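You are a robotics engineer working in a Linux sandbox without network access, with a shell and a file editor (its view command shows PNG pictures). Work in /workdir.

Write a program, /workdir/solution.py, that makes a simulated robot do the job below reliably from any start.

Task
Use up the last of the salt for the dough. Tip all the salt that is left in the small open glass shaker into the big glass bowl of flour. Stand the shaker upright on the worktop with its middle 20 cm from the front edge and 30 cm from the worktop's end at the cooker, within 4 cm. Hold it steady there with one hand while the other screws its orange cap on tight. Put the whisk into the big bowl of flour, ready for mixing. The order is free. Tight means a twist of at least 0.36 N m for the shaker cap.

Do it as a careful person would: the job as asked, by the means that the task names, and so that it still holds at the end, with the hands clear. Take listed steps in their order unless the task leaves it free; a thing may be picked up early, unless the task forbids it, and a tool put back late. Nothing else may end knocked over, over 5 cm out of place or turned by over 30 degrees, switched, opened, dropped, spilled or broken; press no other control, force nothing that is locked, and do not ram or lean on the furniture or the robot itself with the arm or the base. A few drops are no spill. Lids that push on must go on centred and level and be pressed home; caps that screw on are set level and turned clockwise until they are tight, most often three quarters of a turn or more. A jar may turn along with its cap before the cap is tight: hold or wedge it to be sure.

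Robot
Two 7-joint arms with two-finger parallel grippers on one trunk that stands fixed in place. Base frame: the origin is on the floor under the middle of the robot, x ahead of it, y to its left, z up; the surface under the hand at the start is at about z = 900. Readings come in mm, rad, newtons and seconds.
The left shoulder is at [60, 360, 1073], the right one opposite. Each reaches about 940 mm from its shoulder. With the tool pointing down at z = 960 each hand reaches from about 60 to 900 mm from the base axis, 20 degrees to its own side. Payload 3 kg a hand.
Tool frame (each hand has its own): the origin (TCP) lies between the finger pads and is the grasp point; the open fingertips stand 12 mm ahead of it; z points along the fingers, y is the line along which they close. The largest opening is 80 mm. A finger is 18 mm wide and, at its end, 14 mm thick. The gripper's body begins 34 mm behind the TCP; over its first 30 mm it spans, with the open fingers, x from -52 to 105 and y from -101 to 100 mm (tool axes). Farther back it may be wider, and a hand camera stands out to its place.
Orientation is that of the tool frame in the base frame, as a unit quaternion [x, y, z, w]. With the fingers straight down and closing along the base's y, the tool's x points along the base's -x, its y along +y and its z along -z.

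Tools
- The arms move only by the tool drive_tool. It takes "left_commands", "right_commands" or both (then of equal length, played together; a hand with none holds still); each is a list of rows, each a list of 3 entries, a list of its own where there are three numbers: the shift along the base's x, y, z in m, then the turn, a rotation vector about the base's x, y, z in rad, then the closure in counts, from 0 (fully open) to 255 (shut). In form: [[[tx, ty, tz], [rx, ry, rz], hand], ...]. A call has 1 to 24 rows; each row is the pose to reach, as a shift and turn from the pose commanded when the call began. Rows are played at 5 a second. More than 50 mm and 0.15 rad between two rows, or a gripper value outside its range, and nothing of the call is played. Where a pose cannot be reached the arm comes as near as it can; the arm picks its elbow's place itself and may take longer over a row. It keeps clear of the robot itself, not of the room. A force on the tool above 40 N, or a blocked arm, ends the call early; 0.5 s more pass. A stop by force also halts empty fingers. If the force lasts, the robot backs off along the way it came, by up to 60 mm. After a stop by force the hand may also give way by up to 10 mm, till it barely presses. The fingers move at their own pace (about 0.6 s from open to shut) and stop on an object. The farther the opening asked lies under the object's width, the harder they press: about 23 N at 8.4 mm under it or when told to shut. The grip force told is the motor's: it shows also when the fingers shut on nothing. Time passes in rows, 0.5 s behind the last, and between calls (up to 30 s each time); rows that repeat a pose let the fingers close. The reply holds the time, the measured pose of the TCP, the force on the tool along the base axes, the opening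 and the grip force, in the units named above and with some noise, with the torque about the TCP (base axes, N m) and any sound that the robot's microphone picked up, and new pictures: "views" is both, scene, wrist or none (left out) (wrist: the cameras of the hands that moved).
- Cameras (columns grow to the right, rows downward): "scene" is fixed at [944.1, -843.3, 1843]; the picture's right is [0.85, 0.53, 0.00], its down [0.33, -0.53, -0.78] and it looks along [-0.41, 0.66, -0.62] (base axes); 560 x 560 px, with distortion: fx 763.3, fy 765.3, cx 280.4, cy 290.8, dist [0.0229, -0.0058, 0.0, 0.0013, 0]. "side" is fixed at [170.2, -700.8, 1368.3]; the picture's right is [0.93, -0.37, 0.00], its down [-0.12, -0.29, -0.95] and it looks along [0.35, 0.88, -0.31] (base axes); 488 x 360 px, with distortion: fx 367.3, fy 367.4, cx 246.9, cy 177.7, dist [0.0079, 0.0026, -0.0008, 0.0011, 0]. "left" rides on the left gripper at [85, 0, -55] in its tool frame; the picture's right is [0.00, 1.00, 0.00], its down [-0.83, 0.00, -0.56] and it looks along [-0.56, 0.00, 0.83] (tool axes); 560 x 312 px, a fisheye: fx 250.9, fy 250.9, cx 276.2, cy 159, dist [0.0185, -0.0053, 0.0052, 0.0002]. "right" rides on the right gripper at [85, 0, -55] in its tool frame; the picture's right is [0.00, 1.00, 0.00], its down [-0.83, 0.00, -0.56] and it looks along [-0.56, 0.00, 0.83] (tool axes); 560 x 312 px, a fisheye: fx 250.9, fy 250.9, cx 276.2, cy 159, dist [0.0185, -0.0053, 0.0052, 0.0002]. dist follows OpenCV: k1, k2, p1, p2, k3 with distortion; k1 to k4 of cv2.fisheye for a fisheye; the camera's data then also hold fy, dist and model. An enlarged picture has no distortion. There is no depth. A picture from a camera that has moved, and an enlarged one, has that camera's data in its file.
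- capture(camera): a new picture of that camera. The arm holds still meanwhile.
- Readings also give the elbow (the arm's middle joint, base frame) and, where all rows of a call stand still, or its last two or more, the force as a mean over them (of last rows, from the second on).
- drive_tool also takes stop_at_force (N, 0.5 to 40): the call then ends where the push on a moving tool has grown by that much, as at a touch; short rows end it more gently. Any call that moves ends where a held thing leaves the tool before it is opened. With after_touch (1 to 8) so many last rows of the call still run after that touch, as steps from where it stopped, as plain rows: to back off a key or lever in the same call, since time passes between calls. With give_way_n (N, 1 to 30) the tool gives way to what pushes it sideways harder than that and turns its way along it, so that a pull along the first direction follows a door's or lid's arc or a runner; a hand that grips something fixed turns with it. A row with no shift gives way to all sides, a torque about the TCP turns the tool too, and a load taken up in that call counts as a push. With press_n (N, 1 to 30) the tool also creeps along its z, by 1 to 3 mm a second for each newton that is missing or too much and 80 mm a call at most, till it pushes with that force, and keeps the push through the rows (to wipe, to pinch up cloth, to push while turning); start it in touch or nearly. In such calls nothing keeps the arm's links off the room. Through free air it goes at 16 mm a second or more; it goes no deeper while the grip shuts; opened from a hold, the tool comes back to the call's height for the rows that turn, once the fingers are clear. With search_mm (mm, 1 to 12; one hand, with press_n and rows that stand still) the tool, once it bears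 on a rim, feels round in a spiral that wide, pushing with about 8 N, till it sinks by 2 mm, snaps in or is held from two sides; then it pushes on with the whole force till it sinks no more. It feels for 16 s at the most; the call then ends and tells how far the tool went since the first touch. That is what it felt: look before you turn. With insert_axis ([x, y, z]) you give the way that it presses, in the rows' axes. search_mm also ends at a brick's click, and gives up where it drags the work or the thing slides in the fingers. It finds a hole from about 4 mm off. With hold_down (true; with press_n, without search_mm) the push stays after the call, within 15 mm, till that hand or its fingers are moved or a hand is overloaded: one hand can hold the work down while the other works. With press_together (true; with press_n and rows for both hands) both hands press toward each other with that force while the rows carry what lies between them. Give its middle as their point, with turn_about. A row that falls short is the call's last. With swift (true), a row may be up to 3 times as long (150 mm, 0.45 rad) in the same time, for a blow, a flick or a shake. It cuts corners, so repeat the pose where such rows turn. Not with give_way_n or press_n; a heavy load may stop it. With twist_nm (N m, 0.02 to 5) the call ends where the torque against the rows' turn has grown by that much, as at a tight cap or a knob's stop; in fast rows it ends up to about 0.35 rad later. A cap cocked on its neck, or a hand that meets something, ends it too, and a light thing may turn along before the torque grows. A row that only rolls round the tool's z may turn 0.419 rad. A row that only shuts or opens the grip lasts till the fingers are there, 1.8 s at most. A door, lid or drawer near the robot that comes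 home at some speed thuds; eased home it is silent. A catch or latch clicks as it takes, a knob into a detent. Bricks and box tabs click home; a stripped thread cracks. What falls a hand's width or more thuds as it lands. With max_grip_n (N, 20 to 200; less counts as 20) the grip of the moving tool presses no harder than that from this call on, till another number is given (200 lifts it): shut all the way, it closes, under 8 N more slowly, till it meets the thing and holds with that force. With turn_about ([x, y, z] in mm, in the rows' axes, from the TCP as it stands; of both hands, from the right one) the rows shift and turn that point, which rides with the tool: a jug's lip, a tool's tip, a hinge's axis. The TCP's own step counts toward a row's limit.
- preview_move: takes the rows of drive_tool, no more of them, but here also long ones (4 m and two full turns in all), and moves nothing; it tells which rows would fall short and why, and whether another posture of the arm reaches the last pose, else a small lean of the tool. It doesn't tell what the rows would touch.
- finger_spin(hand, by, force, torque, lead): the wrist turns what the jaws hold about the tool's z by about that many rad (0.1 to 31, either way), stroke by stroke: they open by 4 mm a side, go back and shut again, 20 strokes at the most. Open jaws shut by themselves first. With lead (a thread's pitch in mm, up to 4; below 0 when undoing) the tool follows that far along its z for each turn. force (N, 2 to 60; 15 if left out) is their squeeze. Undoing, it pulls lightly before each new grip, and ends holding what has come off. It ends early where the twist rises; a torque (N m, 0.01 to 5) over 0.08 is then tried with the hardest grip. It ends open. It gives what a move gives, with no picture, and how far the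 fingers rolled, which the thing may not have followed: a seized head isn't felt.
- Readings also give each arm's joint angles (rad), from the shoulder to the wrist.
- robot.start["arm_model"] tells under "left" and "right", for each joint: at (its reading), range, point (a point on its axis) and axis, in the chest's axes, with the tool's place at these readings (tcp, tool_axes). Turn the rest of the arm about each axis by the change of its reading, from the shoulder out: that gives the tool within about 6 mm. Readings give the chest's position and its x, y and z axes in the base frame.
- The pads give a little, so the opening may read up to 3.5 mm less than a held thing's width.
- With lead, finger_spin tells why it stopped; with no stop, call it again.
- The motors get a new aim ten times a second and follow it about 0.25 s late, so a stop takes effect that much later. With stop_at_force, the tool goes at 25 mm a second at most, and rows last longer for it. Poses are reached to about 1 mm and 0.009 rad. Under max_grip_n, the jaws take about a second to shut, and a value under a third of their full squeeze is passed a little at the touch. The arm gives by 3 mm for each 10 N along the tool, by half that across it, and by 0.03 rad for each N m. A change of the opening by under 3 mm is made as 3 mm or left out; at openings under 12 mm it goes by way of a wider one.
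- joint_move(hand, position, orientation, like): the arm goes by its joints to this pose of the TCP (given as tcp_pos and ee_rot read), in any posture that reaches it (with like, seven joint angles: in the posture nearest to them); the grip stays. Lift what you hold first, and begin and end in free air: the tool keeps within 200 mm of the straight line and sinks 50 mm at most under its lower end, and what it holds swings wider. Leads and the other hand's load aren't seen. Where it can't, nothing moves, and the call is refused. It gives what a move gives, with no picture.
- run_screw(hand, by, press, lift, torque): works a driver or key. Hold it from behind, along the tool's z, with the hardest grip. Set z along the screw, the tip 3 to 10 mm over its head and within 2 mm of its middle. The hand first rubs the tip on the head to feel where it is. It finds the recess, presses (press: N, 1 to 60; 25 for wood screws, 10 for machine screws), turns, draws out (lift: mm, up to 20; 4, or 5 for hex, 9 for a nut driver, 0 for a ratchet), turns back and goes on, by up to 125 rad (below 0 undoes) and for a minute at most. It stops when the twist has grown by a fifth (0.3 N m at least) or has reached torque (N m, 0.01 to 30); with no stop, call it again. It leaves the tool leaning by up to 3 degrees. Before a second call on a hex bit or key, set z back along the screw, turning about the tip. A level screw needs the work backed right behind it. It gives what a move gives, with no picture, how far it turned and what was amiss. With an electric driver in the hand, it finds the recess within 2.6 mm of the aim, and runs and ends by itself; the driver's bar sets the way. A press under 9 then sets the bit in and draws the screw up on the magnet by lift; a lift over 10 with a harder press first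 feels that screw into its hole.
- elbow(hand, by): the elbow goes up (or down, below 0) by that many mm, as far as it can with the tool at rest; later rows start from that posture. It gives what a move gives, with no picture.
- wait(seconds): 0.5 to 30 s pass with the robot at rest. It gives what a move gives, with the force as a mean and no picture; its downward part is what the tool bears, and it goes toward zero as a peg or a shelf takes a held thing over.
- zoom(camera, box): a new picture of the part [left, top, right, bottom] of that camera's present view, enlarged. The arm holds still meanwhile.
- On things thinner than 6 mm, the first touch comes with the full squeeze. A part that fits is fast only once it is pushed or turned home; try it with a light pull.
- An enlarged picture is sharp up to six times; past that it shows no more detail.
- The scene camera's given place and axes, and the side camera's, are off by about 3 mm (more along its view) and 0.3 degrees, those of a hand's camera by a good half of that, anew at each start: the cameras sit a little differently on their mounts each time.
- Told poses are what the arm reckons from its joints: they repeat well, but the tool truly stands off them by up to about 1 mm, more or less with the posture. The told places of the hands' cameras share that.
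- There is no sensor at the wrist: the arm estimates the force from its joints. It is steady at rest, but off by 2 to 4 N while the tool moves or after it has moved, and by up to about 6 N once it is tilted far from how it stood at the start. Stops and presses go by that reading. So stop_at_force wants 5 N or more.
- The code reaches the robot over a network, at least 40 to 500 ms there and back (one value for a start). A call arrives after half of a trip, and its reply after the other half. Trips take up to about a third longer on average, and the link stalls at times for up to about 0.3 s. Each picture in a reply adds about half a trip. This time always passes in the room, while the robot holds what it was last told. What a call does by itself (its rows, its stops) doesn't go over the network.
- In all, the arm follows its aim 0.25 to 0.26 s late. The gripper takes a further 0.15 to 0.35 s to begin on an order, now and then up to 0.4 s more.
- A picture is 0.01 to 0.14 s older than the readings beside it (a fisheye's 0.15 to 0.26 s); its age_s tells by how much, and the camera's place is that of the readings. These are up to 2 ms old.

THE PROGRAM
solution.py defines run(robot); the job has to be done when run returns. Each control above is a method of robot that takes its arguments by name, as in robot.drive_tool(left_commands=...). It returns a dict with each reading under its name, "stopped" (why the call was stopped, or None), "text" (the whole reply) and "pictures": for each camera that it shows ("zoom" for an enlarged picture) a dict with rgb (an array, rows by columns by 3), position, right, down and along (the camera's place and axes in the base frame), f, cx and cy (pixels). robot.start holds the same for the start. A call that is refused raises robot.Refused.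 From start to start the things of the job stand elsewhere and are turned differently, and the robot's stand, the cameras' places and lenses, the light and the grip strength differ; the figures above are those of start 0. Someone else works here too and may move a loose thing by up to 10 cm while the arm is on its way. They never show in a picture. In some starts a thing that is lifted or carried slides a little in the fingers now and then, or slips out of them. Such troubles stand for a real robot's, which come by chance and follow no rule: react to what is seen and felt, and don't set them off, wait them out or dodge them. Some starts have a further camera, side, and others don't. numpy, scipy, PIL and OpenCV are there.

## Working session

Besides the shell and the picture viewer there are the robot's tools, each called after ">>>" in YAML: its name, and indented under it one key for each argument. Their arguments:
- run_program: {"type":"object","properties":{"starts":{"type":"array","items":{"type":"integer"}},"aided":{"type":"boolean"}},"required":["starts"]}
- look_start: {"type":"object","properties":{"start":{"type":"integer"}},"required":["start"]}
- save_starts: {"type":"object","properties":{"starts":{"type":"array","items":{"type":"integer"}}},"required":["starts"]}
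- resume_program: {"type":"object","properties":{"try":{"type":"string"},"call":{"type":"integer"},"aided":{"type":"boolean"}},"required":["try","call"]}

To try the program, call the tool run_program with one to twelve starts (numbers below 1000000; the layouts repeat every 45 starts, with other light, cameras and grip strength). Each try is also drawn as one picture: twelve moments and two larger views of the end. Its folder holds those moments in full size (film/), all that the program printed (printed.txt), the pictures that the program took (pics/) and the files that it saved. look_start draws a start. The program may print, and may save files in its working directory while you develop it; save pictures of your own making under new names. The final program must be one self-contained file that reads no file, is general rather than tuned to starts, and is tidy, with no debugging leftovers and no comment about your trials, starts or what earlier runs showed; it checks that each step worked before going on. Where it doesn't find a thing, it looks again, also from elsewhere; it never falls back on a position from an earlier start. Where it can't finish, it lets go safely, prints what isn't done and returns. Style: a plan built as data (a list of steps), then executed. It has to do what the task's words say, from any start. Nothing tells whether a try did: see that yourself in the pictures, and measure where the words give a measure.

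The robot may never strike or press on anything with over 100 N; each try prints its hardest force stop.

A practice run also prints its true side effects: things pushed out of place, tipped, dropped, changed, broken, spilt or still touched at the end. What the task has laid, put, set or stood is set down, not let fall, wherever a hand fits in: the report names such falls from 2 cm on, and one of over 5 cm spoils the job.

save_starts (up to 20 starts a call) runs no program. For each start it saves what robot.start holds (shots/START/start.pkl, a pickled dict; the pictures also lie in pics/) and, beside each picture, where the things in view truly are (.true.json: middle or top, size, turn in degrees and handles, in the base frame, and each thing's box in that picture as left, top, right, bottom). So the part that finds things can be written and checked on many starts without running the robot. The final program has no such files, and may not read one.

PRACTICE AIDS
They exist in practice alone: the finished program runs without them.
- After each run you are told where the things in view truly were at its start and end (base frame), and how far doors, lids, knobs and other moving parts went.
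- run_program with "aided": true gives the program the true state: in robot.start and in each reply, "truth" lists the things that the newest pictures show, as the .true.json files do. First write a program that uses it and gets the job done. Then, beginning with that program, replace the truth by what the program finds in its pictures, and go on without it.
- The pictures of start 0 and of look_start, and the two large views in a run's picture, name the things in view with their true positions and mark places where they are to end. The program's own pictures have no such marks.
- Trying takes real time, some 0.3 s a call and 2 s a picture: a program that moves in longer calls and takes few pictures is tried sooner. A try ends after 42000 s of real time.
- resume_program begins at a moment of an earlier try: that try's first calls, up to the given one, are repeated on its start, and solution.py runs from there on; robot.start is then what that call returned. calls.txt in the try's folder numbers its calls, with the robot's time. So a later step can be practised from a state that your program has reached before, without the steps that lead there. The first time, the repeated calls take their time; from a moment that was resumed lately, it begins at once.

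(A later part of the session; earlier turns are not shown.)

```bash
cd /workdir; cat src/job.py
```

```text
HOLDER, CAPPER, WHISKER = "right", "left", "left"
Vantage = namedtuple("Vantage", "hand point dip")
PARKED = {"left": Vantage("left", (480, 330, 1375), 75), "right": Vantage("right", (430, -400, 1350), 75)}
VANTAGES = [Vantage("right", (498, -200, 1375), 75), Vantage("right", (580, -110, 1320), 90),
            Vantage("right", (600, -290, 1290), 90), Vantage("right", (400, -280, 1375), 75),
            Vantage("right", (480, -20, 1290), 75), PARKED["left"], Vantage("left", (560, 500, 1300), 75),
            Vantage("left", (580, 150, 1320), 90), Vantage("left", (420, 480, 1350), 75),
            Vantage("left", (720, 310, 1230), 90), Vantage("left", (660, 220, 1270), 75)]
TRANSIT, POUR_HEIGHT, LIFT, PLUMB = TOP + 310.0, RIM + 122.0, 40.0, 25.0
SIDE_REST = [[0, 0.5, 0, 1.8, 2.0, 1.3, 0.8]]
SHAKER_GRIP, CAP_GRIP, WHISK_GRIP = 42.5, 41.5, 23.0
SCREW_DIP, SCREW_OPENING, TWIST_MARGIN = 65 * DEG, 54.0, 0.14
WHISK_TILT, WHISK_DROP, WHISK_LOOKS = 28 * DEG, 160.0, (220, 90)

Sighting = namedtuple("Sighting", "point azimuth", defaults=[0.0])
Grasp = namedtuple("Grasp", "hand p R q slant")
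Hold = namedtuple("Hold", "what p R width slant")


def above(p, height, slant):
    """A point on the way down to p. The way may slant in from the robot's side, but its last part is plumb."""
    return p + [-slant * max(height - PLUMB, 0), 0, height]


def entry(p, R, slant=0.0):
    """The pose high over a place where an arm changes its posture."""
    return at(above(p, 240, slant) - 200 * R[:, 2], TRANSIT), R


def roomy(options, opening, obstacles, least):
    """The options (cost, p, R) that leave the hand room; the less room, the more they cost."""
    rooms = [(clearance(p, R, opening, obstacles), cost, p, R) for cost, p, R in options]
    return [(cost + 20 / room, p, R) for room, cost, p, R in rooms if room > least]


def cheapest_first(options):
    return [option[1:] for option in sorted(options, key=lambda option: option[0])]


class Job:
    """What is known of the things, and the actions that the plan is made of."""

    def __init__(self, robot):
        self.rig = Rig(robot)
        self.worktop = self.place = self.bowl = self.shaker = self.whisk = None
        self.held_ring = self.held_cap = None
        self.holds, self.openings = {}, {hand: 80 for hand in PARKED}
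        self.cap_is_on, self.setbacks = False, 0

    def bearing(self, degrees):
        return self.worktop.bearing(degrees)

    # Getting about

    def rise(self, hand):
        rig = self.rig
        p, R = rig.pose(hand)
        if p[2] < TRANSIT - 10:
            stopped = rig.play(hand, rig.line(hand, [(at(p, max(p[2], RIM + 60)), R), entry(p, R)], 35, 0.1))
            if stopped or rig.pose(hand)[0][2] < RIM + 100:
                raise Trouble(f"the {hand} hand cannot rise")

    def overlook(self, vantage):
        rig, hand = self.rig, vantage.hand
        point, looking = np.array(vantage.point, float), tool_axes(np.pi, vantage.dip * DEG)
        p, R = rig.pose(hand)
        if np.linalg.norm(p - point) < 5:
            return
        self.rise(hand)
        if np.linalg.norm(turn_between(R, looking)) < 0.4:
            rig.play(hand, rig.line(hand, [(point, looking)], 48, 0.12))
        if np.linalg.norm(rig.pose(hand)[0] - point) > 30:
            rig.swing_to(hand, point, looking, rig.posture(hand, [(point, looking)]))

    def park(self, hand):
        self.overlook(PARKED[hand])

    def make_way(self, hand):
        """Park the other hand, unless it holds something."""
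        other = "left" if hand == "right" else "right"
        if other not in self.holds:
            self.park(other)

    def enter(self, grasp):
        self.make_way(grasp.hand)
        self.rise(grasp.hand)
        self.rig.swing_to(grasp.hand, *entry(grasp.p, grasp.R, grasp.slant), grasp.q)

    def obstacles(self, *but):
        things = {"bowl": (self.bowl, BOWL_RADIUS, RIM), "shaker": (self.shaker, SHAKER_RADIUS, MOUTH + 7)}
        return [Pillar(*thing) for name, thing in things.items() if name not in but and thing[0] is not None]

    def choose(self, what, hands, options, opening, obstacles, rests=None, suits=lambda grasp: True):
        """The best of the options that an arm can reach in some posture; at the end of its reach, on a slant."""
        options = [(cost + rank + 10 * slant, hand, p, R, slant) for cost, p, R in roomy(options, opening, obstacles, 4)
                   for rank, hand in enumerate(hands) for slant in (0.0, 0.5)]
        for hand, p, R, slant in cheapest_first(options):
            way = [(above(p, height, slant), R) for height in (130, 55, PLUMB, 0)]
            grasp = Grasp(hand, p, R, self.rig.posture(hand, [entry(p, R, slant)] + way, obstacles, rests), slant)
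            if grasp.q is not None and clearance(*way[1], 80, obstacles) > 4 and suits(grasp):
                return grasp
        raise Trouble(f"no hand can get at the {what}")

    def carry_pose(self, hand, options, opening, obstacles):
        """The best of the options that the arm can go to from its present posture."""
        for p, R in cheapest_first(roomy(options, opening, obstacles, 3)):
            if self.rig.arms[hand].follows(self.rig.joints(hand), [(p + UP * 60, R), (p, R)], obstacles):
                return p, R
        raise Trouble(f"the {hand} hand cannot bring its load to its place")

    # Looking

    def search(self, what, sight, near):
        """Look for a thing from one vantage after another, beginning near to where it may be,
        and after a setback from another side than before."""
        vantages = sorted((v for v in VANTAGES if v.hand not in self.holds), key=lambda v: apart(v.point, near))
        first = self.setbacks % 3
        for vantage in vantages[first:] + vantages[:first]:
            self.make_way(vantage.hand)
            self.overlook(vantage)
            found = sight(vantage.hand, None)
            if found is not None:
                return found
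        raise Trouble(f"the {what} was not found")

    def region(self, expected, reach=130):
        if expected is None:
            return self.worktop.bounds(640, 1400)
        return expected.point - reach, expected.point + reach

    def sight_worktop(self, hand, _):
        return find_worktop(self.rig.look(hand))

    def sight_bowl(self, hand, _=None):
        found = find_bowl(self.rig.look(hand), *self.worktop.bounds(500, 1000))
        if found is not None:
            self.bowl = found
        return found

    def watch_bowl(self):
        """Look at the bowl again with a hand that is high up, in case someone has moved it."""
        for hand in PARKED:
            if self.rig.pose(hand)[0][2] > TRANSIT + 50 and self.sight_bowl(hand) is not None:
                return

    def sight_round(self, hand, expected, candidates, fit):
        """Enlarge each likely place, the expected one first, until the thing's outline fits there."""
        def guesses():
            if expected is not None:
                yield expected.point
            yield from filter(self.worktop.bears, candidates(self.rig.look(hand), *self.region(expected)))

        for guess in guesses():
            eye = self.rig.camera(hand).position
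            if apart(guess, self.bowl) > BOWL_RADIUS and apart(guess, eye) < 1.2 * (eye[2] - guess[2]):
                view = self.rig.zoom(hand, guess, 50)
                for better in candidates(view, guess - 55, guess + 55)[:2]:
                    found = fit(view, better)
                    if found is not None:
                        return Sighting(found)
        return None

    def sight_shaker(self, hand, expected):
        found = self.sight_round(hand, expected, ring_candidates, fit_standing_shaker)
        self.shaker = None if found is None else found.point
        return found

    def sight_cap(self, hand, expected, top=TOP + CAP_HEIGHT):
        return self.sight_round(hand, expected, functools.partial(cap_candidates, top=top), fit_lone_cap)

    def sight_whisk(self, hand, expected):
        view = self.rig.look(hand)
        found = find_whisk(view, self.worktop) if expected is None else refind_whisk(view, *expected)
        if found is None:
            return None
        middle, azimuth = found
        self.whisk = Sighting(middle + 10 * heading(azimuth), azimuth)
        return self.whisk

    # Taking and putting

    def pick(self, what, sight, near, plan, opening, width, heights):
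        """Find a thing and close a hand on it from above, looking again on the way down in case it has moved."""
        rig, seen = self.rig, None
        for _ in range(4):
            seen = seen or self.search(what, sight, near)
            self.watch_bowl()
            hand, p, R, _, slant = grasp = plan(seen)
            self.enter(grasp)
            self.release(hand, 80)
            for height in heights:
                rig.move(hand, above(p, height, slant), R)
                before, seen = seen, sight(hand, seen)
                if seen is None:
                    break
                swing = (seen.azimuth - before.azimuth + np.pi) % (2 * np.pi) - np.pi
                if apart(seen.point, before.point) > 15 or abs(swing) > 0.2:
                    break
                p, R = seen.point + turn(UP * swing) @ (p - before.point), turn(UP * swing) @ R
            else:
                self.release(hand, opening)
                way = [(above(p, height, slant), R) for height in (heights[-1] - 10, PLUMB, 0)]
                rig.travel(hand, way, step=5, stop_at_force=7)
                self.close_on(hand, what, width, slant=slant)
                return hand
            near = before.point
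        raise Trouble(f"the {what} does not stay where it is seen")

    def close_on(self, hand, what, width, force=200, slant=0.0):
        if abs(self.rig.grip(hand, 0, max_grip_n=force) - width) > 5:
            raise Trouble(f"the fingers did not close on the {what}")
        self.holds[hand] = Hold(what, *self.rig.pose(hand), self.rig.width(hand), slant)

    def check_hold(self, hand):
        hold = self.holds[hand]
        if abs(self.rig.width(hand) - hold.width) > 3:
            raise Trouble(f"the {hold.what} has slipped in the fingers")

    def carry(self, hand, waypoints, step=22.0, swing=0.1):
        self.rig.travel(hand, waypoints, step, swing)
        self.check_hold(hand)

    def release(self, hand, opening=None):
        """Open the fingers, by default as far as they were before they closed."""
        self.openings[hand] = opening or self.openings[hand]
        self.rig.grip(hand, self.openings[hand])
        self.holds.pop(hand, None)

    def set_down(self, hand, p):
        """Lower what the hand holds until it stands; the hand is then at p, unless the thing has slid."""
        rig = self.rig
        for _ in range(4):
            before = rig.pose(hand)[0][2]
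            if before < p[2] + 6 or not rig.feel(hand, p + UP * 4, 5, step=5):
                rig.feel(hand, p - UP * 6, 5, step=1.5)
            height = rig.pose(hand)[0][2]
            if height < p[2] + 8 or height > before - 2:
                return

    def round_the_bowl(self, start, end):
        """Points on a way between two places that keeps a carried shaker and the fingers off the bowl."""
        least = min(BOWL_RADIUS + 100, apart(start, self.bowl), apart(end, self.bowl))
        middle = at(self.bowl, end[2])
        return [middle + unit(p - middle) * max(least, apart(p, middle)) for p in np.linspace(start, end, 7)[1:]]

    # The worktop and the bowl

    def survey(self):
        self.worktop = self.search("worktop's corner", self.sight_worktop, (500, -300))
        self.place = self.worktop.point(PLACE_FROM_FRONT, PLACE_FROM_END)
        self.search("bowl", self.sight_bowl, PARKED["left"].point)

    def stand_point(self):
        """Where to stand the shaker: in its place, a little to the side away from the bowl if that is close."""
        shift = np.clip(BOWL_RADIUS + 110 - apart(self.place, self.bowl), 0, 15)
        return self.place + unit(self.place - self.bowl) * shift

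    # The shaker

    def plan_shaker_pick(self, seen):
        options = []
        for degrees in range(35, 96, 5):
            cost, dip = {90: 0, 70: 0.35, 55: 0.55, 45: 0.8}.get(degrees, 1.2), degrees * DEG
            z = MOUTH - (28 - 18 * np.cos(dip)) / np.sin(dip)
            options += [(cost + 0.2 * np.cos(azimuth - 2.5), at(seen.point, z), tool_axes(azimuth, dip))
                        for azimuth in np.arange(-180, 180, 7.5) * DEG]
        return self.choose("shaker", ("right", "left"), options, 70, self.obstacles("shaker"))

    def way_to_place(self, hand):
        """Poses that carry the held shaker round the bowl to its place, or as far toward it as that hand gets."""
        arm, q, obstacles = self.rig.arms[hand], self.rig.joints(hand), self.obstacles("shaker")
        p, R = self.rig.pose(hand)
        options = [(10 * k + abs(swing), stop, turn(UP * swing) @ R)
                   for k, stop in enumerate(self.round_the_bowl(p, at(self.stand_point(), p[2]))[::-1])
                   for swing in np.arange(-165, 166, 15) * DEG]
        for stop, swung in cheapest_first(roomy(options, 70, obstacles, 3)):
            points, swing = self.round_the_bowl(p, stop), turn_between(R, swung)
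            way = [(point + UP * LIFT, turn(swing * k / len(points)) @ R) for k, point in enumerate(points, 1)]
            if (arm.follows(q, [(stop + UP * 60, swung), (stop, swung)], obstacles)
                    and min(clearance(*pose, 45, obstacles) for pose in way) > 5
                    and arm.follows(q, way, obstacles, slack=15)):
                return way
        raise Trouble(f"the {hand} hand cannot bring the shaker to its place")

    def shift_shaker(self):
        rig = self.rig
        near = self.worktop.point(320, 380) if self.shaker is None else self.shaker
        hand = self.pick("shaker", self.sight_shaker, near, self.plan_shaker_pick, 70, SHAKER_GRIP, (130, 55))
        self.watch_bowl()
        way = self.way_to_place(hand)
        self.carry(hand, [(self.holds[hand].p + UP * LIFT, None)], step=15)
        rig.travel(hand, way, step=22, swing=0.1)
        self.set_down(hand, way[-1][0] - UP * LIFT)
        self.release(hand)
        self.shaker = at(way[-1][0], MOUTH)
        self.rise(hand)

    def bring_shaker(self):
        """Move the shaker to its place, where there is room to take it from the side."""
        for _ in range(4):
            if self.cap_is_on or (self.shaker is not None and apart(self.shaker, self.stand_point()) < 12):
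                return
            self.shift_shaker()
        raise Trouble("the shaker does not get to its place")

    def hold_shaker(self, height=57.0, dip=4 * DEG):
        """Close the holding hand round the standing shaker from the side."""
        rig = self.rig
        options = [(abs(angle - 100) / 30, at(self.shaker, TOP + height), tool_axes(self.bearing(angle), dip))
                   for angle in range(60, 106, 5)]
< truncated lines 313-370 >
... self.holds[HOLDER]
        self.carry(HOLDER, [(at(self.stand_point(), POUR_HEIGHT), hold.R)])
        mouth, axis = self.ring_in_hand(*self.held_ring)
        R = turn(np.cross(hold.R @ axis, hold.R @ self.held_ring[1])) @ hold.R
        target = at(self.stand_point(), hold.p[2]) + hold.R @ self.held_ring[0] - R @ mouth
        self.carry(HOLDER, [(at(target, POUR_HEIGHT), R), (target + UP * 30, R)])
        self.set_down(HOLDER, target)
        self.release(HOLDER)
        self.shaker = at(self.stand_point(), MOUTH)
        self.withdraw_holder()

    def withdraw_holder(self):
        p, R = self.rig.pose(HOLDER)
        back = -75 * unit(at(R[:, 2], 0))
        self.rig.travel(HOLDER, [(p + UP * 2 + back, R), (p + back + UP * 100, R)], step=20)

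    def check_empty(self):
        if self.sight_shaker(HOLDER, Sighting(self.shaker)) is None:
            raise Trouble("the shaker is not standing where it was put")
        if graininess(self.rig.zoom(HOLDER, at(self.shaker, TOP + 20), 35), self.shaker) > 2.0:
            raise Trouble("there is still salt in the shaker")

    # The cap

    def plan_cap_pick(self, seen):
        options = [(lean / 8 + abs(angle - 20) / 90, at(seen.point, TOP + 15 + lean / 15),
                    tool_axes(self.bearing(angle), (90 - lean) * DEG))
                   for lean in (25, 30, 35, 40) for angle in range(-60, 116, 5)]
        return self.choose("cap", [CAPPER], options, 58, self.obstacles())

    def cap_in_hand(self, top, axis, may_tilt):
        """The middle of the cap's top and its axis in the capping hand's frame, from a guess at them."""
        p, R = self.rig.pose(CAPPER)
        view = self.rig.zoom(CAPPER, p, 38)
        found = fit_cap(view, p + R @ top, R @ axis, R[:, 1] if may_tilt else None)
        if found is None:
            raise Trouble("the cap is not seen in the hand")
        return (found[0] - p) @ R, found[1] @ R

    def take_cap(self):
        if self.cap_is_on:
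            return
        self.pick("cap", self.sight_cap, self.worktop.point(100, 300), self.plan_cap_pick, 58, CAP_GRIP, (140, 45))
        p, R = self.rig.pose(CAPPER)
        self.held_cap = self.cap_in_hand((at(p, TOP + CAP_HEIGHT) - p) @ R, UP @ R, False)
        aside = self.shaker + 130 * heading(self.bearing(155))
        self.carry(CAPPER, [(at(p, RIM + 70), R)])
        self.carry(CAPPER, [(at(aside, RIM + 70), swung_to(R, self.bearing(-55)))], swing=0.13)

    def screw_obstacles(self):
        return self.obstacles("shaker") + [OtherHand(*self.rig.pose(HOLDER), self.rig.width(HOLDER))]

    def aim_cap(self):
        """Look at the held cap and the mouth from just beside it: the hand's pose with the cap level on the rim."""
        rig, hold = self.rig, self.holds[CAPPER]
        seated = at(self.shaker, hold.p[2] + SHAKER_HEIGHT - CAP_OVERLAP)
        options = [(abs(angle + 55) / 10, seated, swung_to(hold.R, self.bearing(angle)))
                   for angle in range(-100, -20, 5)]
        _, R = self.carry_pose(CAPPER, options, SCREW_OPENING, self.screw_obstacles())
        peek = at(self.shaker - 48 * unit(at(R[:, 2], 0)), MOUTH + 45)
        self.carry(CAPPER, [(at(peek, rig.pose(CAPPER)[0][2]), R), (peek, R), (peek, R)])
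        top, axis = self.cap_in_hand(*self.held_cap, True)
        mouth = fit_mouth(rig.zoom(CAPPER, self.shaker, 32), self.shaker)
        if mouth is None:
            raise Trouble("the shaker's mouth is not seen from the capping hand")
        self.shaker = mouth
        R = rig.pose(CAPPER)[1]
        tilt = np.cross(R @ axis, UP)
        if np.linalg.norm(tilt) > 8 * DEG or np.linalg.norm(top - self.held_cap[0]) > 8:
            raise Trouble("the cap has slid in the fingers")
        if np.linalg.norm(tilt) > 3 * DEG:
            R = turn(tilt) @ R
        slide = (hold.R @ self.held_cap[0] - R @ top)[2]
        return at(self.shaker - R @ (top - axis * CAP_HEIGHT), hold.p[2] + SHAKER_HEIGHT + slide), R

    def set_cap(self):
        rig = self.rig
        if self.cap_is_on:
            return self.return_to_cap()
        on_rim, R = self.aim_cap()
        seated = on_rim - UP * CAP_OVERLAP
        self.carry(CAPPER, [(at(on_rim, rig.pose(CAPPER)[0][2]), R), (on_rim + UP * 7, R)], step=12)
        rig.move(CAPPER, on_rim + UP * 6, R)
        rig.feel(CAPPER, seated - UP * 0.5, 5, step=1.5)
        if rig.pose(CAPPER)[0][2] > seated[2] + 5:
            rig.play(CAPPER, [rig.pose(CAPPER)] * 6, press_n=8, search_mm=4, insert_axis=[0, 0, -1])
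        if rig.pose(CAPPER)[0][2] > seated[2] + 5:
            raise Trouble("the cap did not go down over the neck")
        self.cap_is_on = True
        ahead = unit(at(R[:, 2], 0))
        by_capper = rig.pose(CAPPER)[0] + ((self.shaker - on_rim) @ ahead) * ahead
        self.shaker = at((by_capper + rig.pose(HOLDER)[0]) / 2, MOUTH)
        self.release(CAPPER, SCREW_OPENING)

    def sight_capped_shaker(self, hand, expected):
        found = self.sight_cap(hand, Sighting(at(expected.point, CAPPED_TOP)), CAPPED_TOP)
        if found is not None:
            self.shaker = at(found.point, MOUTH)
        return found

    def return_to_cap(self):
        """Bring the open capping hand down round the cap that already sits on the held shaker."""
        p = at(self.rig.pose(HOLDER)[0], MOUTH + 2)
        options = [(0, p, tool_axes(self.bearing(angle), SCREW_DIP)) for angle in range(-80, -30, 5)]
        grasp = self.choose("cap", [CAPPER], options, SCREW_OPENING, self.screw_obstacles())
        self.enter(grasp)
        self.release(CAPPER, SCREW_OPENING)
        self.rig.travel(CAPPER, [(p + UP * 130, grasp.R), (p + UP * 30, grasp.R)])
        self.rig.move(CAPPER, p, step=5, stop_at_force=7)
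        self.shaker = at(p, MOUTH)

    def stroke_range(self, p):
        """The widest span of azimuths through which the capping hand can turn on the cap."""
        arm, obstacles, q, runs = self.rig.arms[CAPPER], self.screw_obstacles(), self.rig.joints(CAPPER), [[]]
        for azimuth in map(self.bearing, range(-10, -100, -3)):
            R = tool_axes(azimuth, SCREW_DIP)
            if clearance(p, R, SCREW_OPENING, obstacles) > 3.5 and arm.follows(q, [(p, R)]):
                runs[-1].append(azimuth)
            else:
                runs.append([])
        run = max(runs, key=len)
        if len(run) < 6:
            raise Trouble("there is no room to turn the cap")
        return run[0], max(run[-1], run[0] - 48 * DEG)

    def stroke(self, p, first, last, swing, **options):
        """Grip the cap, turn it between two azimuths and let go. Returns whether it was stopped on the way,
        and the twist that both wrists bore at its end."""
        rig = self.rig
        rig.move(CAPPER, p, tool_axes(first, SCREW_DIP), step=10, swing=0.14)
        self.close_on(CAPPER, "cap", CAP_GRIP, force=25)
        stopped = rig.play(CAPPER, rig.line(CAPPER, [(p, tool_axes(last, SCREW_DIP))], 10, swing), **options)
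        loaded = rig.twist(CAPPER) - rig.twist(HOLDER)
        self.release(CAPPER)
        return bool(stopped), (loaded - rig.twist(CAPPER) + rig.twist(HOLDER)) / 2

    def screw_cap(self):
        """Turn the cap stroke by stroke; once it resists, short strokes tighten it and measure the twist."""
        p = at(self.shaker, MOUTH + 2)
        first, last = self.stroke_range(p)
        snug = False
        for _ in range(int(4 * np.pi / (first - last))):
            if snug:
                stopped, twist = self.stroke(p, first, first - 17 * DEG, 0.04)
                if twist > TIGHT_NM + TWIST_MARGIN:
                    return
            else:
                stopped, twist = self.stroke(p, first, last, 0.08, twist_nm=0.55)
            snug = stopped or twist > 0.25
        raise Trouble("the cap does not come tight")

    def leave_shaker(self):
        rig = self.rig
        rig.move(CAPPER, rig.pose(CAPPER)[0] + UP * 110, step=20)
        self.release(CAPPER, 80)
        self.release(HOLDER)
        self.withdraw_holder()
        self.park(HOLDER)

    def check_cap(self):
        seen = self.sight_capped_shaker(CAPPER, Sighting(self.shaker))
        if seen is None or apart(seen.point, self.place) > PLACE_TOLERANCE - 8:
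            raise Trouble("the capped shaker is not seen in its place")

    # The whisk

    def plan_whisk_pick(self, seen):
        def can_be_laid(grasp):
            return self.way_over_bowl(grasp.p, above(grasp.p, WHISK_LOOKS[0], grasp.slant), grasp.R, grasp.q)

        options = [(cost + abs(shift) / 8 + abs(skew) / 3 + lean / 5,
                    at(seen.point + shift * heading(seen.azimuth), TOP + 15 + lean / 10 + max(shift, 0) / 12),
                    tool_axes(seen.azimuth + flip + skew * DEG, (90 - lean) * DEG))
                   for cost, flip in ((0, np.pi), (2, 0)) for lean in (0, 20)
                   for shift in (0, 15, 30, -15, -30) for skew in range(-36, 37, 12)]
        return self.choose("whisk", [WHISKER], options, 55, self.obstacles(), suits=can_be_laid)

    def take_whisk(self):
        near = self.worktop.point(100, 800)
        self.pick("whisk", self.sight_whisk, near, self.plan_whisk_pick, 55, WHISK_GRIP, WHISK_LOOKS)

    def lift_whisk(self):
        """Lift the whisk and see that it has not turned; a second look, lower down, has the worktop behind it."""
        hold, gripped = self.holds[WHISKER], self.rig.look(WHISKER)
        clear, low, high = ((above(hold.p, height, hold.slant), None) for height in (PLUMB, 90, 173))
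        for way in ([clear, high], [low]):
            self.carry(WHISKER, way)
            if kept_outline(gripped, self.rig.look(WHISKER)) > 0.5:
                return self.carry(WHISKER, [high])
        raise Trouble("the whisk has turned in the fingers")

    def way_over_bowl(self, grip, p, R, q):
        """Poses that swing and tip the lifted whisk until it hangs high over where it is to lie, or None."""
        arm, obstacles = self.rig.arms[WHISKER], self.obstacles("bowl")
        lying = unit(at(R[:, 0], 0)) * np.sign(R[:, 0] @ heading(self.whisk.azimuth))
        shift = (grip - self.whisk.point) @ lying
        reach, height = 100 - shift * np.cos(WHISK_TILT), RIM + 6 - shift * np.sin(WHISK_TILT)
        tip, options = np.cross(UP, lying) * WHISK_TILT, []
        for swing in np.arange(-240, 241, 10) * DEG:
            inward = turn(UP * swing) @ lying
            over = at(self.bowl - reach * inward, height + WHISK_DROP)
            way = [(p + share * (over - p), turn(UP * swing * share) @ turn(tip * share) @ R)
                   for share in np.linspace(0, 1, 5)]
            options.append((abs(swing) / 10 - heading(-110 * DEG) @ inward, way, (at(over, height), way[-1][1])))
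        for way, end in cheapest_first(options):
            if arm.follows(q, way + [end], obstacles) and clearance(*end, 45, obstacles) > 10:
                return way[1:]
        return None

    def lay_whisk(self):
        """Lay the whisk with its wires in the flour and its handle on the rim."""
        rig = self.rig
        way = self.way_over_bowl(self.holds[WHISKER].p, *rig.pose(WHISKER), rig.joints(WHISKER))
        if way is None:
            raise Trouble("the hand cannot bring the whisk over the bowl")
        from_bowl, R = way[-1][0] - self.bowl, way[-1][1]
        self.carry(WHISKER, way, step=25)
        over = self.search("bowl", self.sight_bowl, PARKED[HOLDER].point) + from_bowl
        end = over - UP * WHISK_DROP
        self.carry(WHISKER, [(over, R), (end + UP * 40, R)], step=15)
        rig.feel(WHISKER, end, 5)
        self.release(WHISKER, 45)
        rig.move(WHISKER, rig.pose(WHISKER)[0] - 70 * R[:, 2], step=20)

    def check_whisk(self):
        def sight(hand, _):
            return True if handle_in_bowl(self.rig.look(hand), self.bowl) > 0.65 else None

        self.search("whisk's handle on the bowl's rim", sight, self.bowl + [0, 250, 0])

    # Giving up

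    def bring_back(self, hand):
        """Take what the hand carries back over the place where it was picked up; with nothing lifted, it leaves."""
        here, hold = self.rig.pose(hand)[0], self.holds.get(hand)
        if hold is None or self.rig.width(hand) < 10 or np.linalg.norm(here - hold.p) < 5:
            self.leave(hand)
        elif apart(here, hold.p) > 10:
            high = max(here[2], RIM + 150)
            upright = [(at(here, high), hold.R)] if hold.what == "shaker" else []
            way = [(at(here, high), None)] + upright + [(above(hold.p, high - hold.p[2], hold.slant), None)]
            self.rig.play(hand, self.rig.line(hand, way, 22, 0.1))

    def put_back(self, hand):
        if hand in self.holds:
            here, hold = self.rig.pose(hand)[0], self.holds[hand]
            if self.rig.width(hand) > 10:
                self.rig.move(hand, above(hold.p, min(here[2], RIM + 70) - hold.p[2], hold.slant), hold.R, step=22)
                self.set_down(hand, hold.p)
            self.leave(hand)

    def leave(self, hand):
        self.release(hand)
        p, R = self.rig.pose(hand)
        if R[2, 2] > -0.5 and p[2] < RIM + 30:
            self.withdraw_holder()
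        self.park(hand)

    def let_go(self):
        """Put back whatever is held and take the hands away, the upper one first."""
        for action, hand in ((self.bring_back, CAPPER), (self.bring_back, HOLDER),
                             (self.put_back, HOLDER), (self.put_back, CAPPER)):
            try:
                action(hand)
            except Trouble as trouble:
                print(f"While letting go: {trouble}.")


Step = namedtuple("Step", "goal needs actions")
SURVEY = Step("find the worktop's corner and the bowl", None, [Job.survey])
SALT = Step("tip the salt into the bowl", SURVEY,
            [Job.bring_shaker, Job.lift_shaker, Job.pour, Job.stand_shaker, Job.check_empty])
CAP = Step("stand the shaker in its place and screw its cap on", SALT,
           [Job.bring_shaker, Job.take_cap, Job.hold_shaker, Job.set_cap, Job.screw_cap, Job.leave_shaker,
            Job.check_cap])
WHISK = Step("put the whisk into the bowl", SURVEY, [Job.take_whisk, Job.lift_whisk, Job.lay_whisk, Job.check_whisk])
PLAN = [SURVEY, SALT, CAP, WHISK]


def attempt(job, step, tries=8):
    """Carry out a step. After trouble, or a fit that breaks down, put things back and begin it again."""
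    for setbacks in range(tries):
        job.setbacks = setbacks
        try:
            if job.holds:
                raise Trouble("a hand is not free")
            for action in step.actions:
                action(job)
            return True
        except (Trouble, ValueError) as trouble:
            print(f"While trying to {step.goal}: {trouble}.")
            job.let_go()
    return False


def run(robot):
    job, done = Job(robot), []
    for step in PLAN:
        if (step.needs is None or step.needs in done) and attempt(job, step):
            done.append(step)
    for step in PLAN:
        print(f"{'Done' if step in done else 'NOT done'}: {step.goal}.")
```

```bash
cd /workdir; sed -n 1,400p runs/039_start4770/log.txt | cut -c1-230 | sed -n 95,190p; cat src/body.py
```

```text
  [58] t110.8 drive_tool right n6 [429.4, -399.7, 1349.1] F[-0.6, -0.2, 0.4] w79.9 
REFUSED joint_move was refused (it found no way there; nothing moved) {'hand': 'left', 'position': [337.9549201892895, -240.0415247388473, 1210.0], 'like': [1.383729895112374, 0.663445506051784, -0.08296433511449913, 0.81664242459
  [59] t113.5 joint_move left n0 [408.7, 44.6, 1292.3] F[0.8, 0.7, 0.8] w79.9 
REFUSED joint_move was refused (it found no way there; nothing moved) {'hand': 'left', 'position': [337.9549201892895, -240.0415247388473, 1210.0], 'like': [1.383729895112374, 0.663445506051784, -0.08296433511449913, 0.81664242459
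While trying to stand the shaker in its place and screw its cap on: joint_move was refused (it found no way there; nothing moved).
  [60] t115.1 drive_tool left n3 [408.9, 44.9, 1292.3] F[1.0, 1.1, 0.5] w79.9 
  [61] t117.5 joint_move left n0 [480.3, 328.4, 1373.9] F[-1.6, 1.2, -0.1] w79.9 
  [62] t118.9 drive_tool right n3 [429.5, -399.5, 1349.8] F[1.3, 1.0, 1.9] w79.9 
== bring_shaker
== take_cap
  [63] t121.8 drive_tool right n10 [479.9, -20.7, 1289.9] F[-2.1, -0.1, 2.7] w79.9 
  [64] tNone capture right
  [65] tNone zoom right
    -> sight_cap Sighting(point=array([ 428.5, -148.7,  921.5]), azimuth=0.0)
  [66] tNone capture left
    -> sight_bowl [451.4  35.1 900. ]
    -> choose cap left [ 428.5 -148.7  917.7] [44.8 50. ] [ 1.4  0.7 -0.1  0.8 -0.6  2.  -1.2] room 15
  [67] t126.3 drive_tool right n10 [430.0, -399.4, 1350.3] F[-0.3, -0.1, 0.4] w79.9 
REFUSED joint_move was refused (it found no way there; nothing moved) {'hand': 'left', 'position': [337.2050234678626, -239.23441363734, 1210.0], 'like': [1.383208766619812, 0.655849279357063, -0.07986175248636648, 0.8287789558840
  [68] t128.9 joint_move left n0 [409.8, 42.7, 1291.8] F[-0.9, -0.7, -0.4] w79.9 
REFUSED joint_move was refused (it found no way there; nothing moved) {'hand': 'left', 'position': [337.2050234678626, -239.23441363734, 1210.0], 'like': [1.383208766619812, 0.655849279357063, -0.07986175248636648, 0.8287789558840
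While trying to stand the shaker in its place and screw its cap on: joint_move was refused (it found no way there; nothing moved).
  [69] t131.3 drive_tool left n3 [409.2, 44.9, 1292.6] F[0.0, 0.0, -0.4] w79.9 
  [70] t132.9 joint_move left n0 [480.1, 331.3, 1375.3] F[0.1, 1.0, 0.4] w79.9 
  [71] t134.3 drive_tool right n3 [429.9, -399.7, 1349.3] F[0.6, -0.4, 1.4] w79.9 
== bring_shaker
== take_cap
  [72] t136.9 drive_tool right n8 [580.2, -110.2, 1320.9] F[-1.4, -0.1, 1.7] w79.9 
  [73] tNone capture right
    -> sight_cap None
  [74] t139.8 drive_tool right n7 [399.7, -279.9, 1374.8] F[-0.1, -0.2, 0.8] w79.9 
  [75] tNone capture right
  [76] tNone zoom right
    -> sight_cap Sighting(point=array([ 428.8, -150.6,  921.5]), azimuth=0.0)
  [77] tNone capture left
    -> sight_bowl [451.2  35.4 900. ]
    -> choose cap left [ 428.8 -150.6  917.3] [44.7 55. ] [ 1.3  0.6 -0.   0.9 -0.5  1.9 -1.2] room 12
  [78] t142.9 drive_tool right n4 [430.2, -400.3, 1350.0] F[0.4, -0.5, 1.3] w79.9 
  [79] t145.9 joint_move left n0 [347.7, -231.4, 1209.5] F[1.3, 0.1, -0.7] w79.9 
  [80] t147.3 drive_tool left n3 [347.8, -231.3, 1209.6] F[0.7, -0.1, -0.3] w79.9 
  [81] t149.5 drive_tool left n7 [427.7, -150.4, 1058.1] F[-0.1, 0.0, -2.1] w79.9 
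  [82] tNone zoom left
    -> sight_cap Sighting(point=array([ 431.9, -147.3,  921.5]), azimuth=0.0)
  [83] t151.6 drive_tool left n4 [432.6, -147.3, 961.9] F[0.1, 0.7, -1.7] w79.9 
  [84] tNone zoom left
    -> sight_cap Sighting(point=array([ 432.2, -146.9,  921.5]), azimuth=0.0)
  [85] t153.8 drive_tool left n3 [432.6, -147.3, 962.1] F[0.0, 0.6, -1.5] w58.1 
  [86] t156.6 drive_tool left n10 [432.0, -147.1, 917.2] F[0.4, 1.0, -1.7] w58.1 stop_at_force=7
  [87] t158.9 drive_tool left n3 [432.0, -147.2, 917.3] F[0.4, 0.8, -1.9] w41.8 
  [88] tNone zoom left
  [89] t161.9 drive_tool left n9 [432.1, -146.8, 1087.8] F[0.1, 0.6, -1.2] w41.8 
  [90] t165.7 drive_tool left n15 [438.2, -107.6, 1088.2] F[-2.6, 1.1, 1.5] w41.8 
== hold_shaker
    -> choose shaker right [ 556.  -162.3  957. ] [99.8  4. ] [-0.2  0.2 -0.2  1.8  1.3  2.1  1. ] room 70
  [91] t168.5 joint_move right n0 [589.5, -359.1, 1209.8] F[3.3, 1.0, 1.2] w79.9 
  [92] t169.9 drive_tool right n3 [589.3, -358.8, 1209.9] F[3.3, 0.9, 1.4] w79.9 
  [93] t172.1 drive_tool right n7 [569.0, -236.8, 1057.4] F[1.5, 0.1, 1.6] w79.9 
  [94] tNone zoom right
        TRUE shaker cap ([436.0, -105.0, 1082.0], 1, 170.0)
    -> sight_shaker Sighting(point=array([ 555.9, -162.2,  998. ]), azimuth=0.0)
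  [95] t174.1 drive_tool right n4 [568.8, -236.2, 981.3] F[2.3, 0.8, 2.1] w79.9 
  [96] t179.1 drive_tool right n21 [556.1, -162.1, 957.3] F[4.1, 1.3, 2.1] w79.9 stop_at_force=9
  [97] t181.6 drive_tool right n3 [556.1, -162.2, 957.0] F[4.2, 0.8, 1.9] w42.2 
== set_cap
    -> carry [ 555.9 -162.2 1000.3] [-55.3  55.3] room 13
  [98] t184.5 drive_tool left n10 [528.9, -122.0, 1043.1] F[-1.4, 1.9, 2.2] w41.8 
  [99] tNone zoom left
        TRUE shaker cap ([527.0, -120.0, 1037.0], 0, 170.0)
CAP [-1.2 -0.7 -0.5] dz -0.3 tilt 2.0
  [100] tNone zoom left
MOUTH [ 557.9 -162.2  998. ]
  [101] t187.8 drive_tool left n8 [557.7, -164.3, 1022.5] F[-0.7, 2.5, 1.1] w41.8 
  [102] t189.0 drive_tool left n2 [557.4, -163.2, 1021.8] F[-0.8, 1.9, 1.4] w41.8 
  [103] t193.0 drive_tool left n16 [557.4, -164.0, 1000.6] F[0.0, 1.7, 4.6] w41.8 stop_at_force=5
  [104] t194.8 drive_tool left n3 [557.5, -163.9, 999.7] F[0.6, 1.9, 2.1] w54.0 
== screw_cap
    -> stroke_range (np.float64(-0.28361600344907856), np.float64(-1.1213740444063567))
  [105] t197.2 drive_tool left n7 [556.5, -162.9, 999.9] F[0.8, 1.7, 1.4] w54.0 
  [106] t199.1 drive_tool left n3 [556.7, -162.3, 999.9] F[1.8, 3.5, 1.4] w42.2 
  [107] t202.3 drive_tool left n12 [556.4, -163.2, 999.8] F[-1.1, 2.6, -0.1] w42.2 twist_nm=0.55
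  [108] t203.9 drive_tool left n3 [556.3, -163.2, 1000.5] F[-1.6, 1.4, 0.2] w54.0 
stroke False False 0.0
  [109] t206.3 drive_tool left n8 [557.1, -163.2, 999.5] F[0.4, 2.6, 1.0] w54.0 
  [110] t208.5 drive_tool left n3 [557.3, -162.8, 999.6] F[0.9, 4.5, 1.6] w42.2 
  [111] t211.7 drive_tool left n12 [556.3, -163.4, 999.3] F[-1.5, 2.8, 1.1] w42.2 twist_nm=0.55
  [112] t213.3 drive_tool left n3 [556.4, -163.1, 1000.4] F[-1.7, 0.4, -0.1] w54.0 
stroke False False -0.02
  [113] t215.5 drive_tool left n7 [556.2, -163.0, 1000.1] F[-0.9, 1.9, 1.8] w54.0 
  [114] t217.7 drive_tool left n3 [556.6, -162.4, 1000.0] F[0.1, 3.5, 2.0] w41.8 
  [115] t220.9 drive_tool left n12 [556.4, -163.7, 999.5] F[0.5, 4.2, 0.6] w41.8 twist_nm=0.55
  [116] t222.5 drive_tool left n3 [556.4, -163.6, 999.4] F[1.4, 1.2, 0.8] w54.0 
stroke False False 0.03
  [117] t224.7 drive_tool left n7 [556.8, -163.0, 1000.4] F[-0.8, 1.9, -0.9] w54.0 
  [118] t226.8 drive_tool left n3 [557.0, -162.2, 1000.4] F[2.1, 3.8, -0.9] w41.8 
  [119] t230.1 drive_tool left n12 [556.3, -163.6, 1000.0] F[0.1, 3.5, 0.5] w41.8 twist_nm=0.55
  [120] t231.8 drive_tool left n3 [556.2, -163.6, 1000.1] F[-1.2, 1.3, 0.4] w53.6 


def box_points(low, high, spacing=10.0):
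    sides = [np.linspace(a, b, int((b - a) / spacing) + 2) for a, b in zip(low, high)]
    grid = np.stack(np.meshgrid(*sides, indexing="ij"), -1)
    shell = np.ones(grid.shape[:3], bool)
    shell[1:-1, 1:-1, 1:-1] = False
    return grid[shell]


@functools.lru_cache(maxsize=None)
def hand_parts(opening):
    """Convex parts of a hand in its tool frame, each as points on its surface."""
    gap = opening / 2
    finger = [box_points((-9, gap, -10), (9, gap + 15, 12), 6),
              np.vstack([box_points((-9, gap + 2, -11), (9, gap + 16, -10), 6),
                         box_points((-11, gap + 8, -34), (11, gap + 27, -24), 6)])]
    palm = [box_points((-20, y, -100), (20, y + 34, -34), 8) for y in range(-102, 102, 34)]
    for part in palm:
        part[:, 0] *= 1 + (-34 - part[:, 2]) / 120
    camera = box_points((-12, -12, -25), (12, 12, 0), 8) @ turn([0, -0.593, 0]).T + [85, 0, -55]
    stalk = np.vstack([box_points((-5, -5, -5), (5, 5, 5), 20) + knot
                       for knot in np.linspace((85, 0, -68), (20, 0, -100), 8)])
    block = box_points((-52, -15, -82), (-28, 15, -38), 8)
    wrist = np.array([48 * heading(a) + UP * z for a in np.arange(0, 6.28, 0.2) for z in range(-265, -99, 15)])
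    return finger + [part * [1, -1, 1] for part in finger] + palm + [camera, stalk, block, wrist]


def hand_points(p, R, opening):
    return np.vstack(hand_parts(round(opening))) @ R.T + p


class Pillar:
    """Room taken by a round thing that stands on the worktop."""

    def __init__(self, centre, radius, top):
        self.centre, self.radius, self.top = np.array(centre[:2]), radius, top

    def distance(self, points):
        beside = np.linalg.norm(points[:, :2] - self.centre, axis=1) - self.radius
        return np.hypot(np.maximum(beside, 0), np.maximum(points[:, 2] - self.top, 0)).min()


class OtherHand:
    def __init__(self, p, R, opening):
        self.tree = spatial.cKDTree(hand_points(p, R, opening))

    def distance(self, points):
        return self.tree.query(points)[0].min() - 1.0


def clearance(p, R, opening, obstacles):
    points = hand_points(p, R, opening)
    return min([obstacle.distance(points) for obstacle in obstacles], default=np.inf)
```

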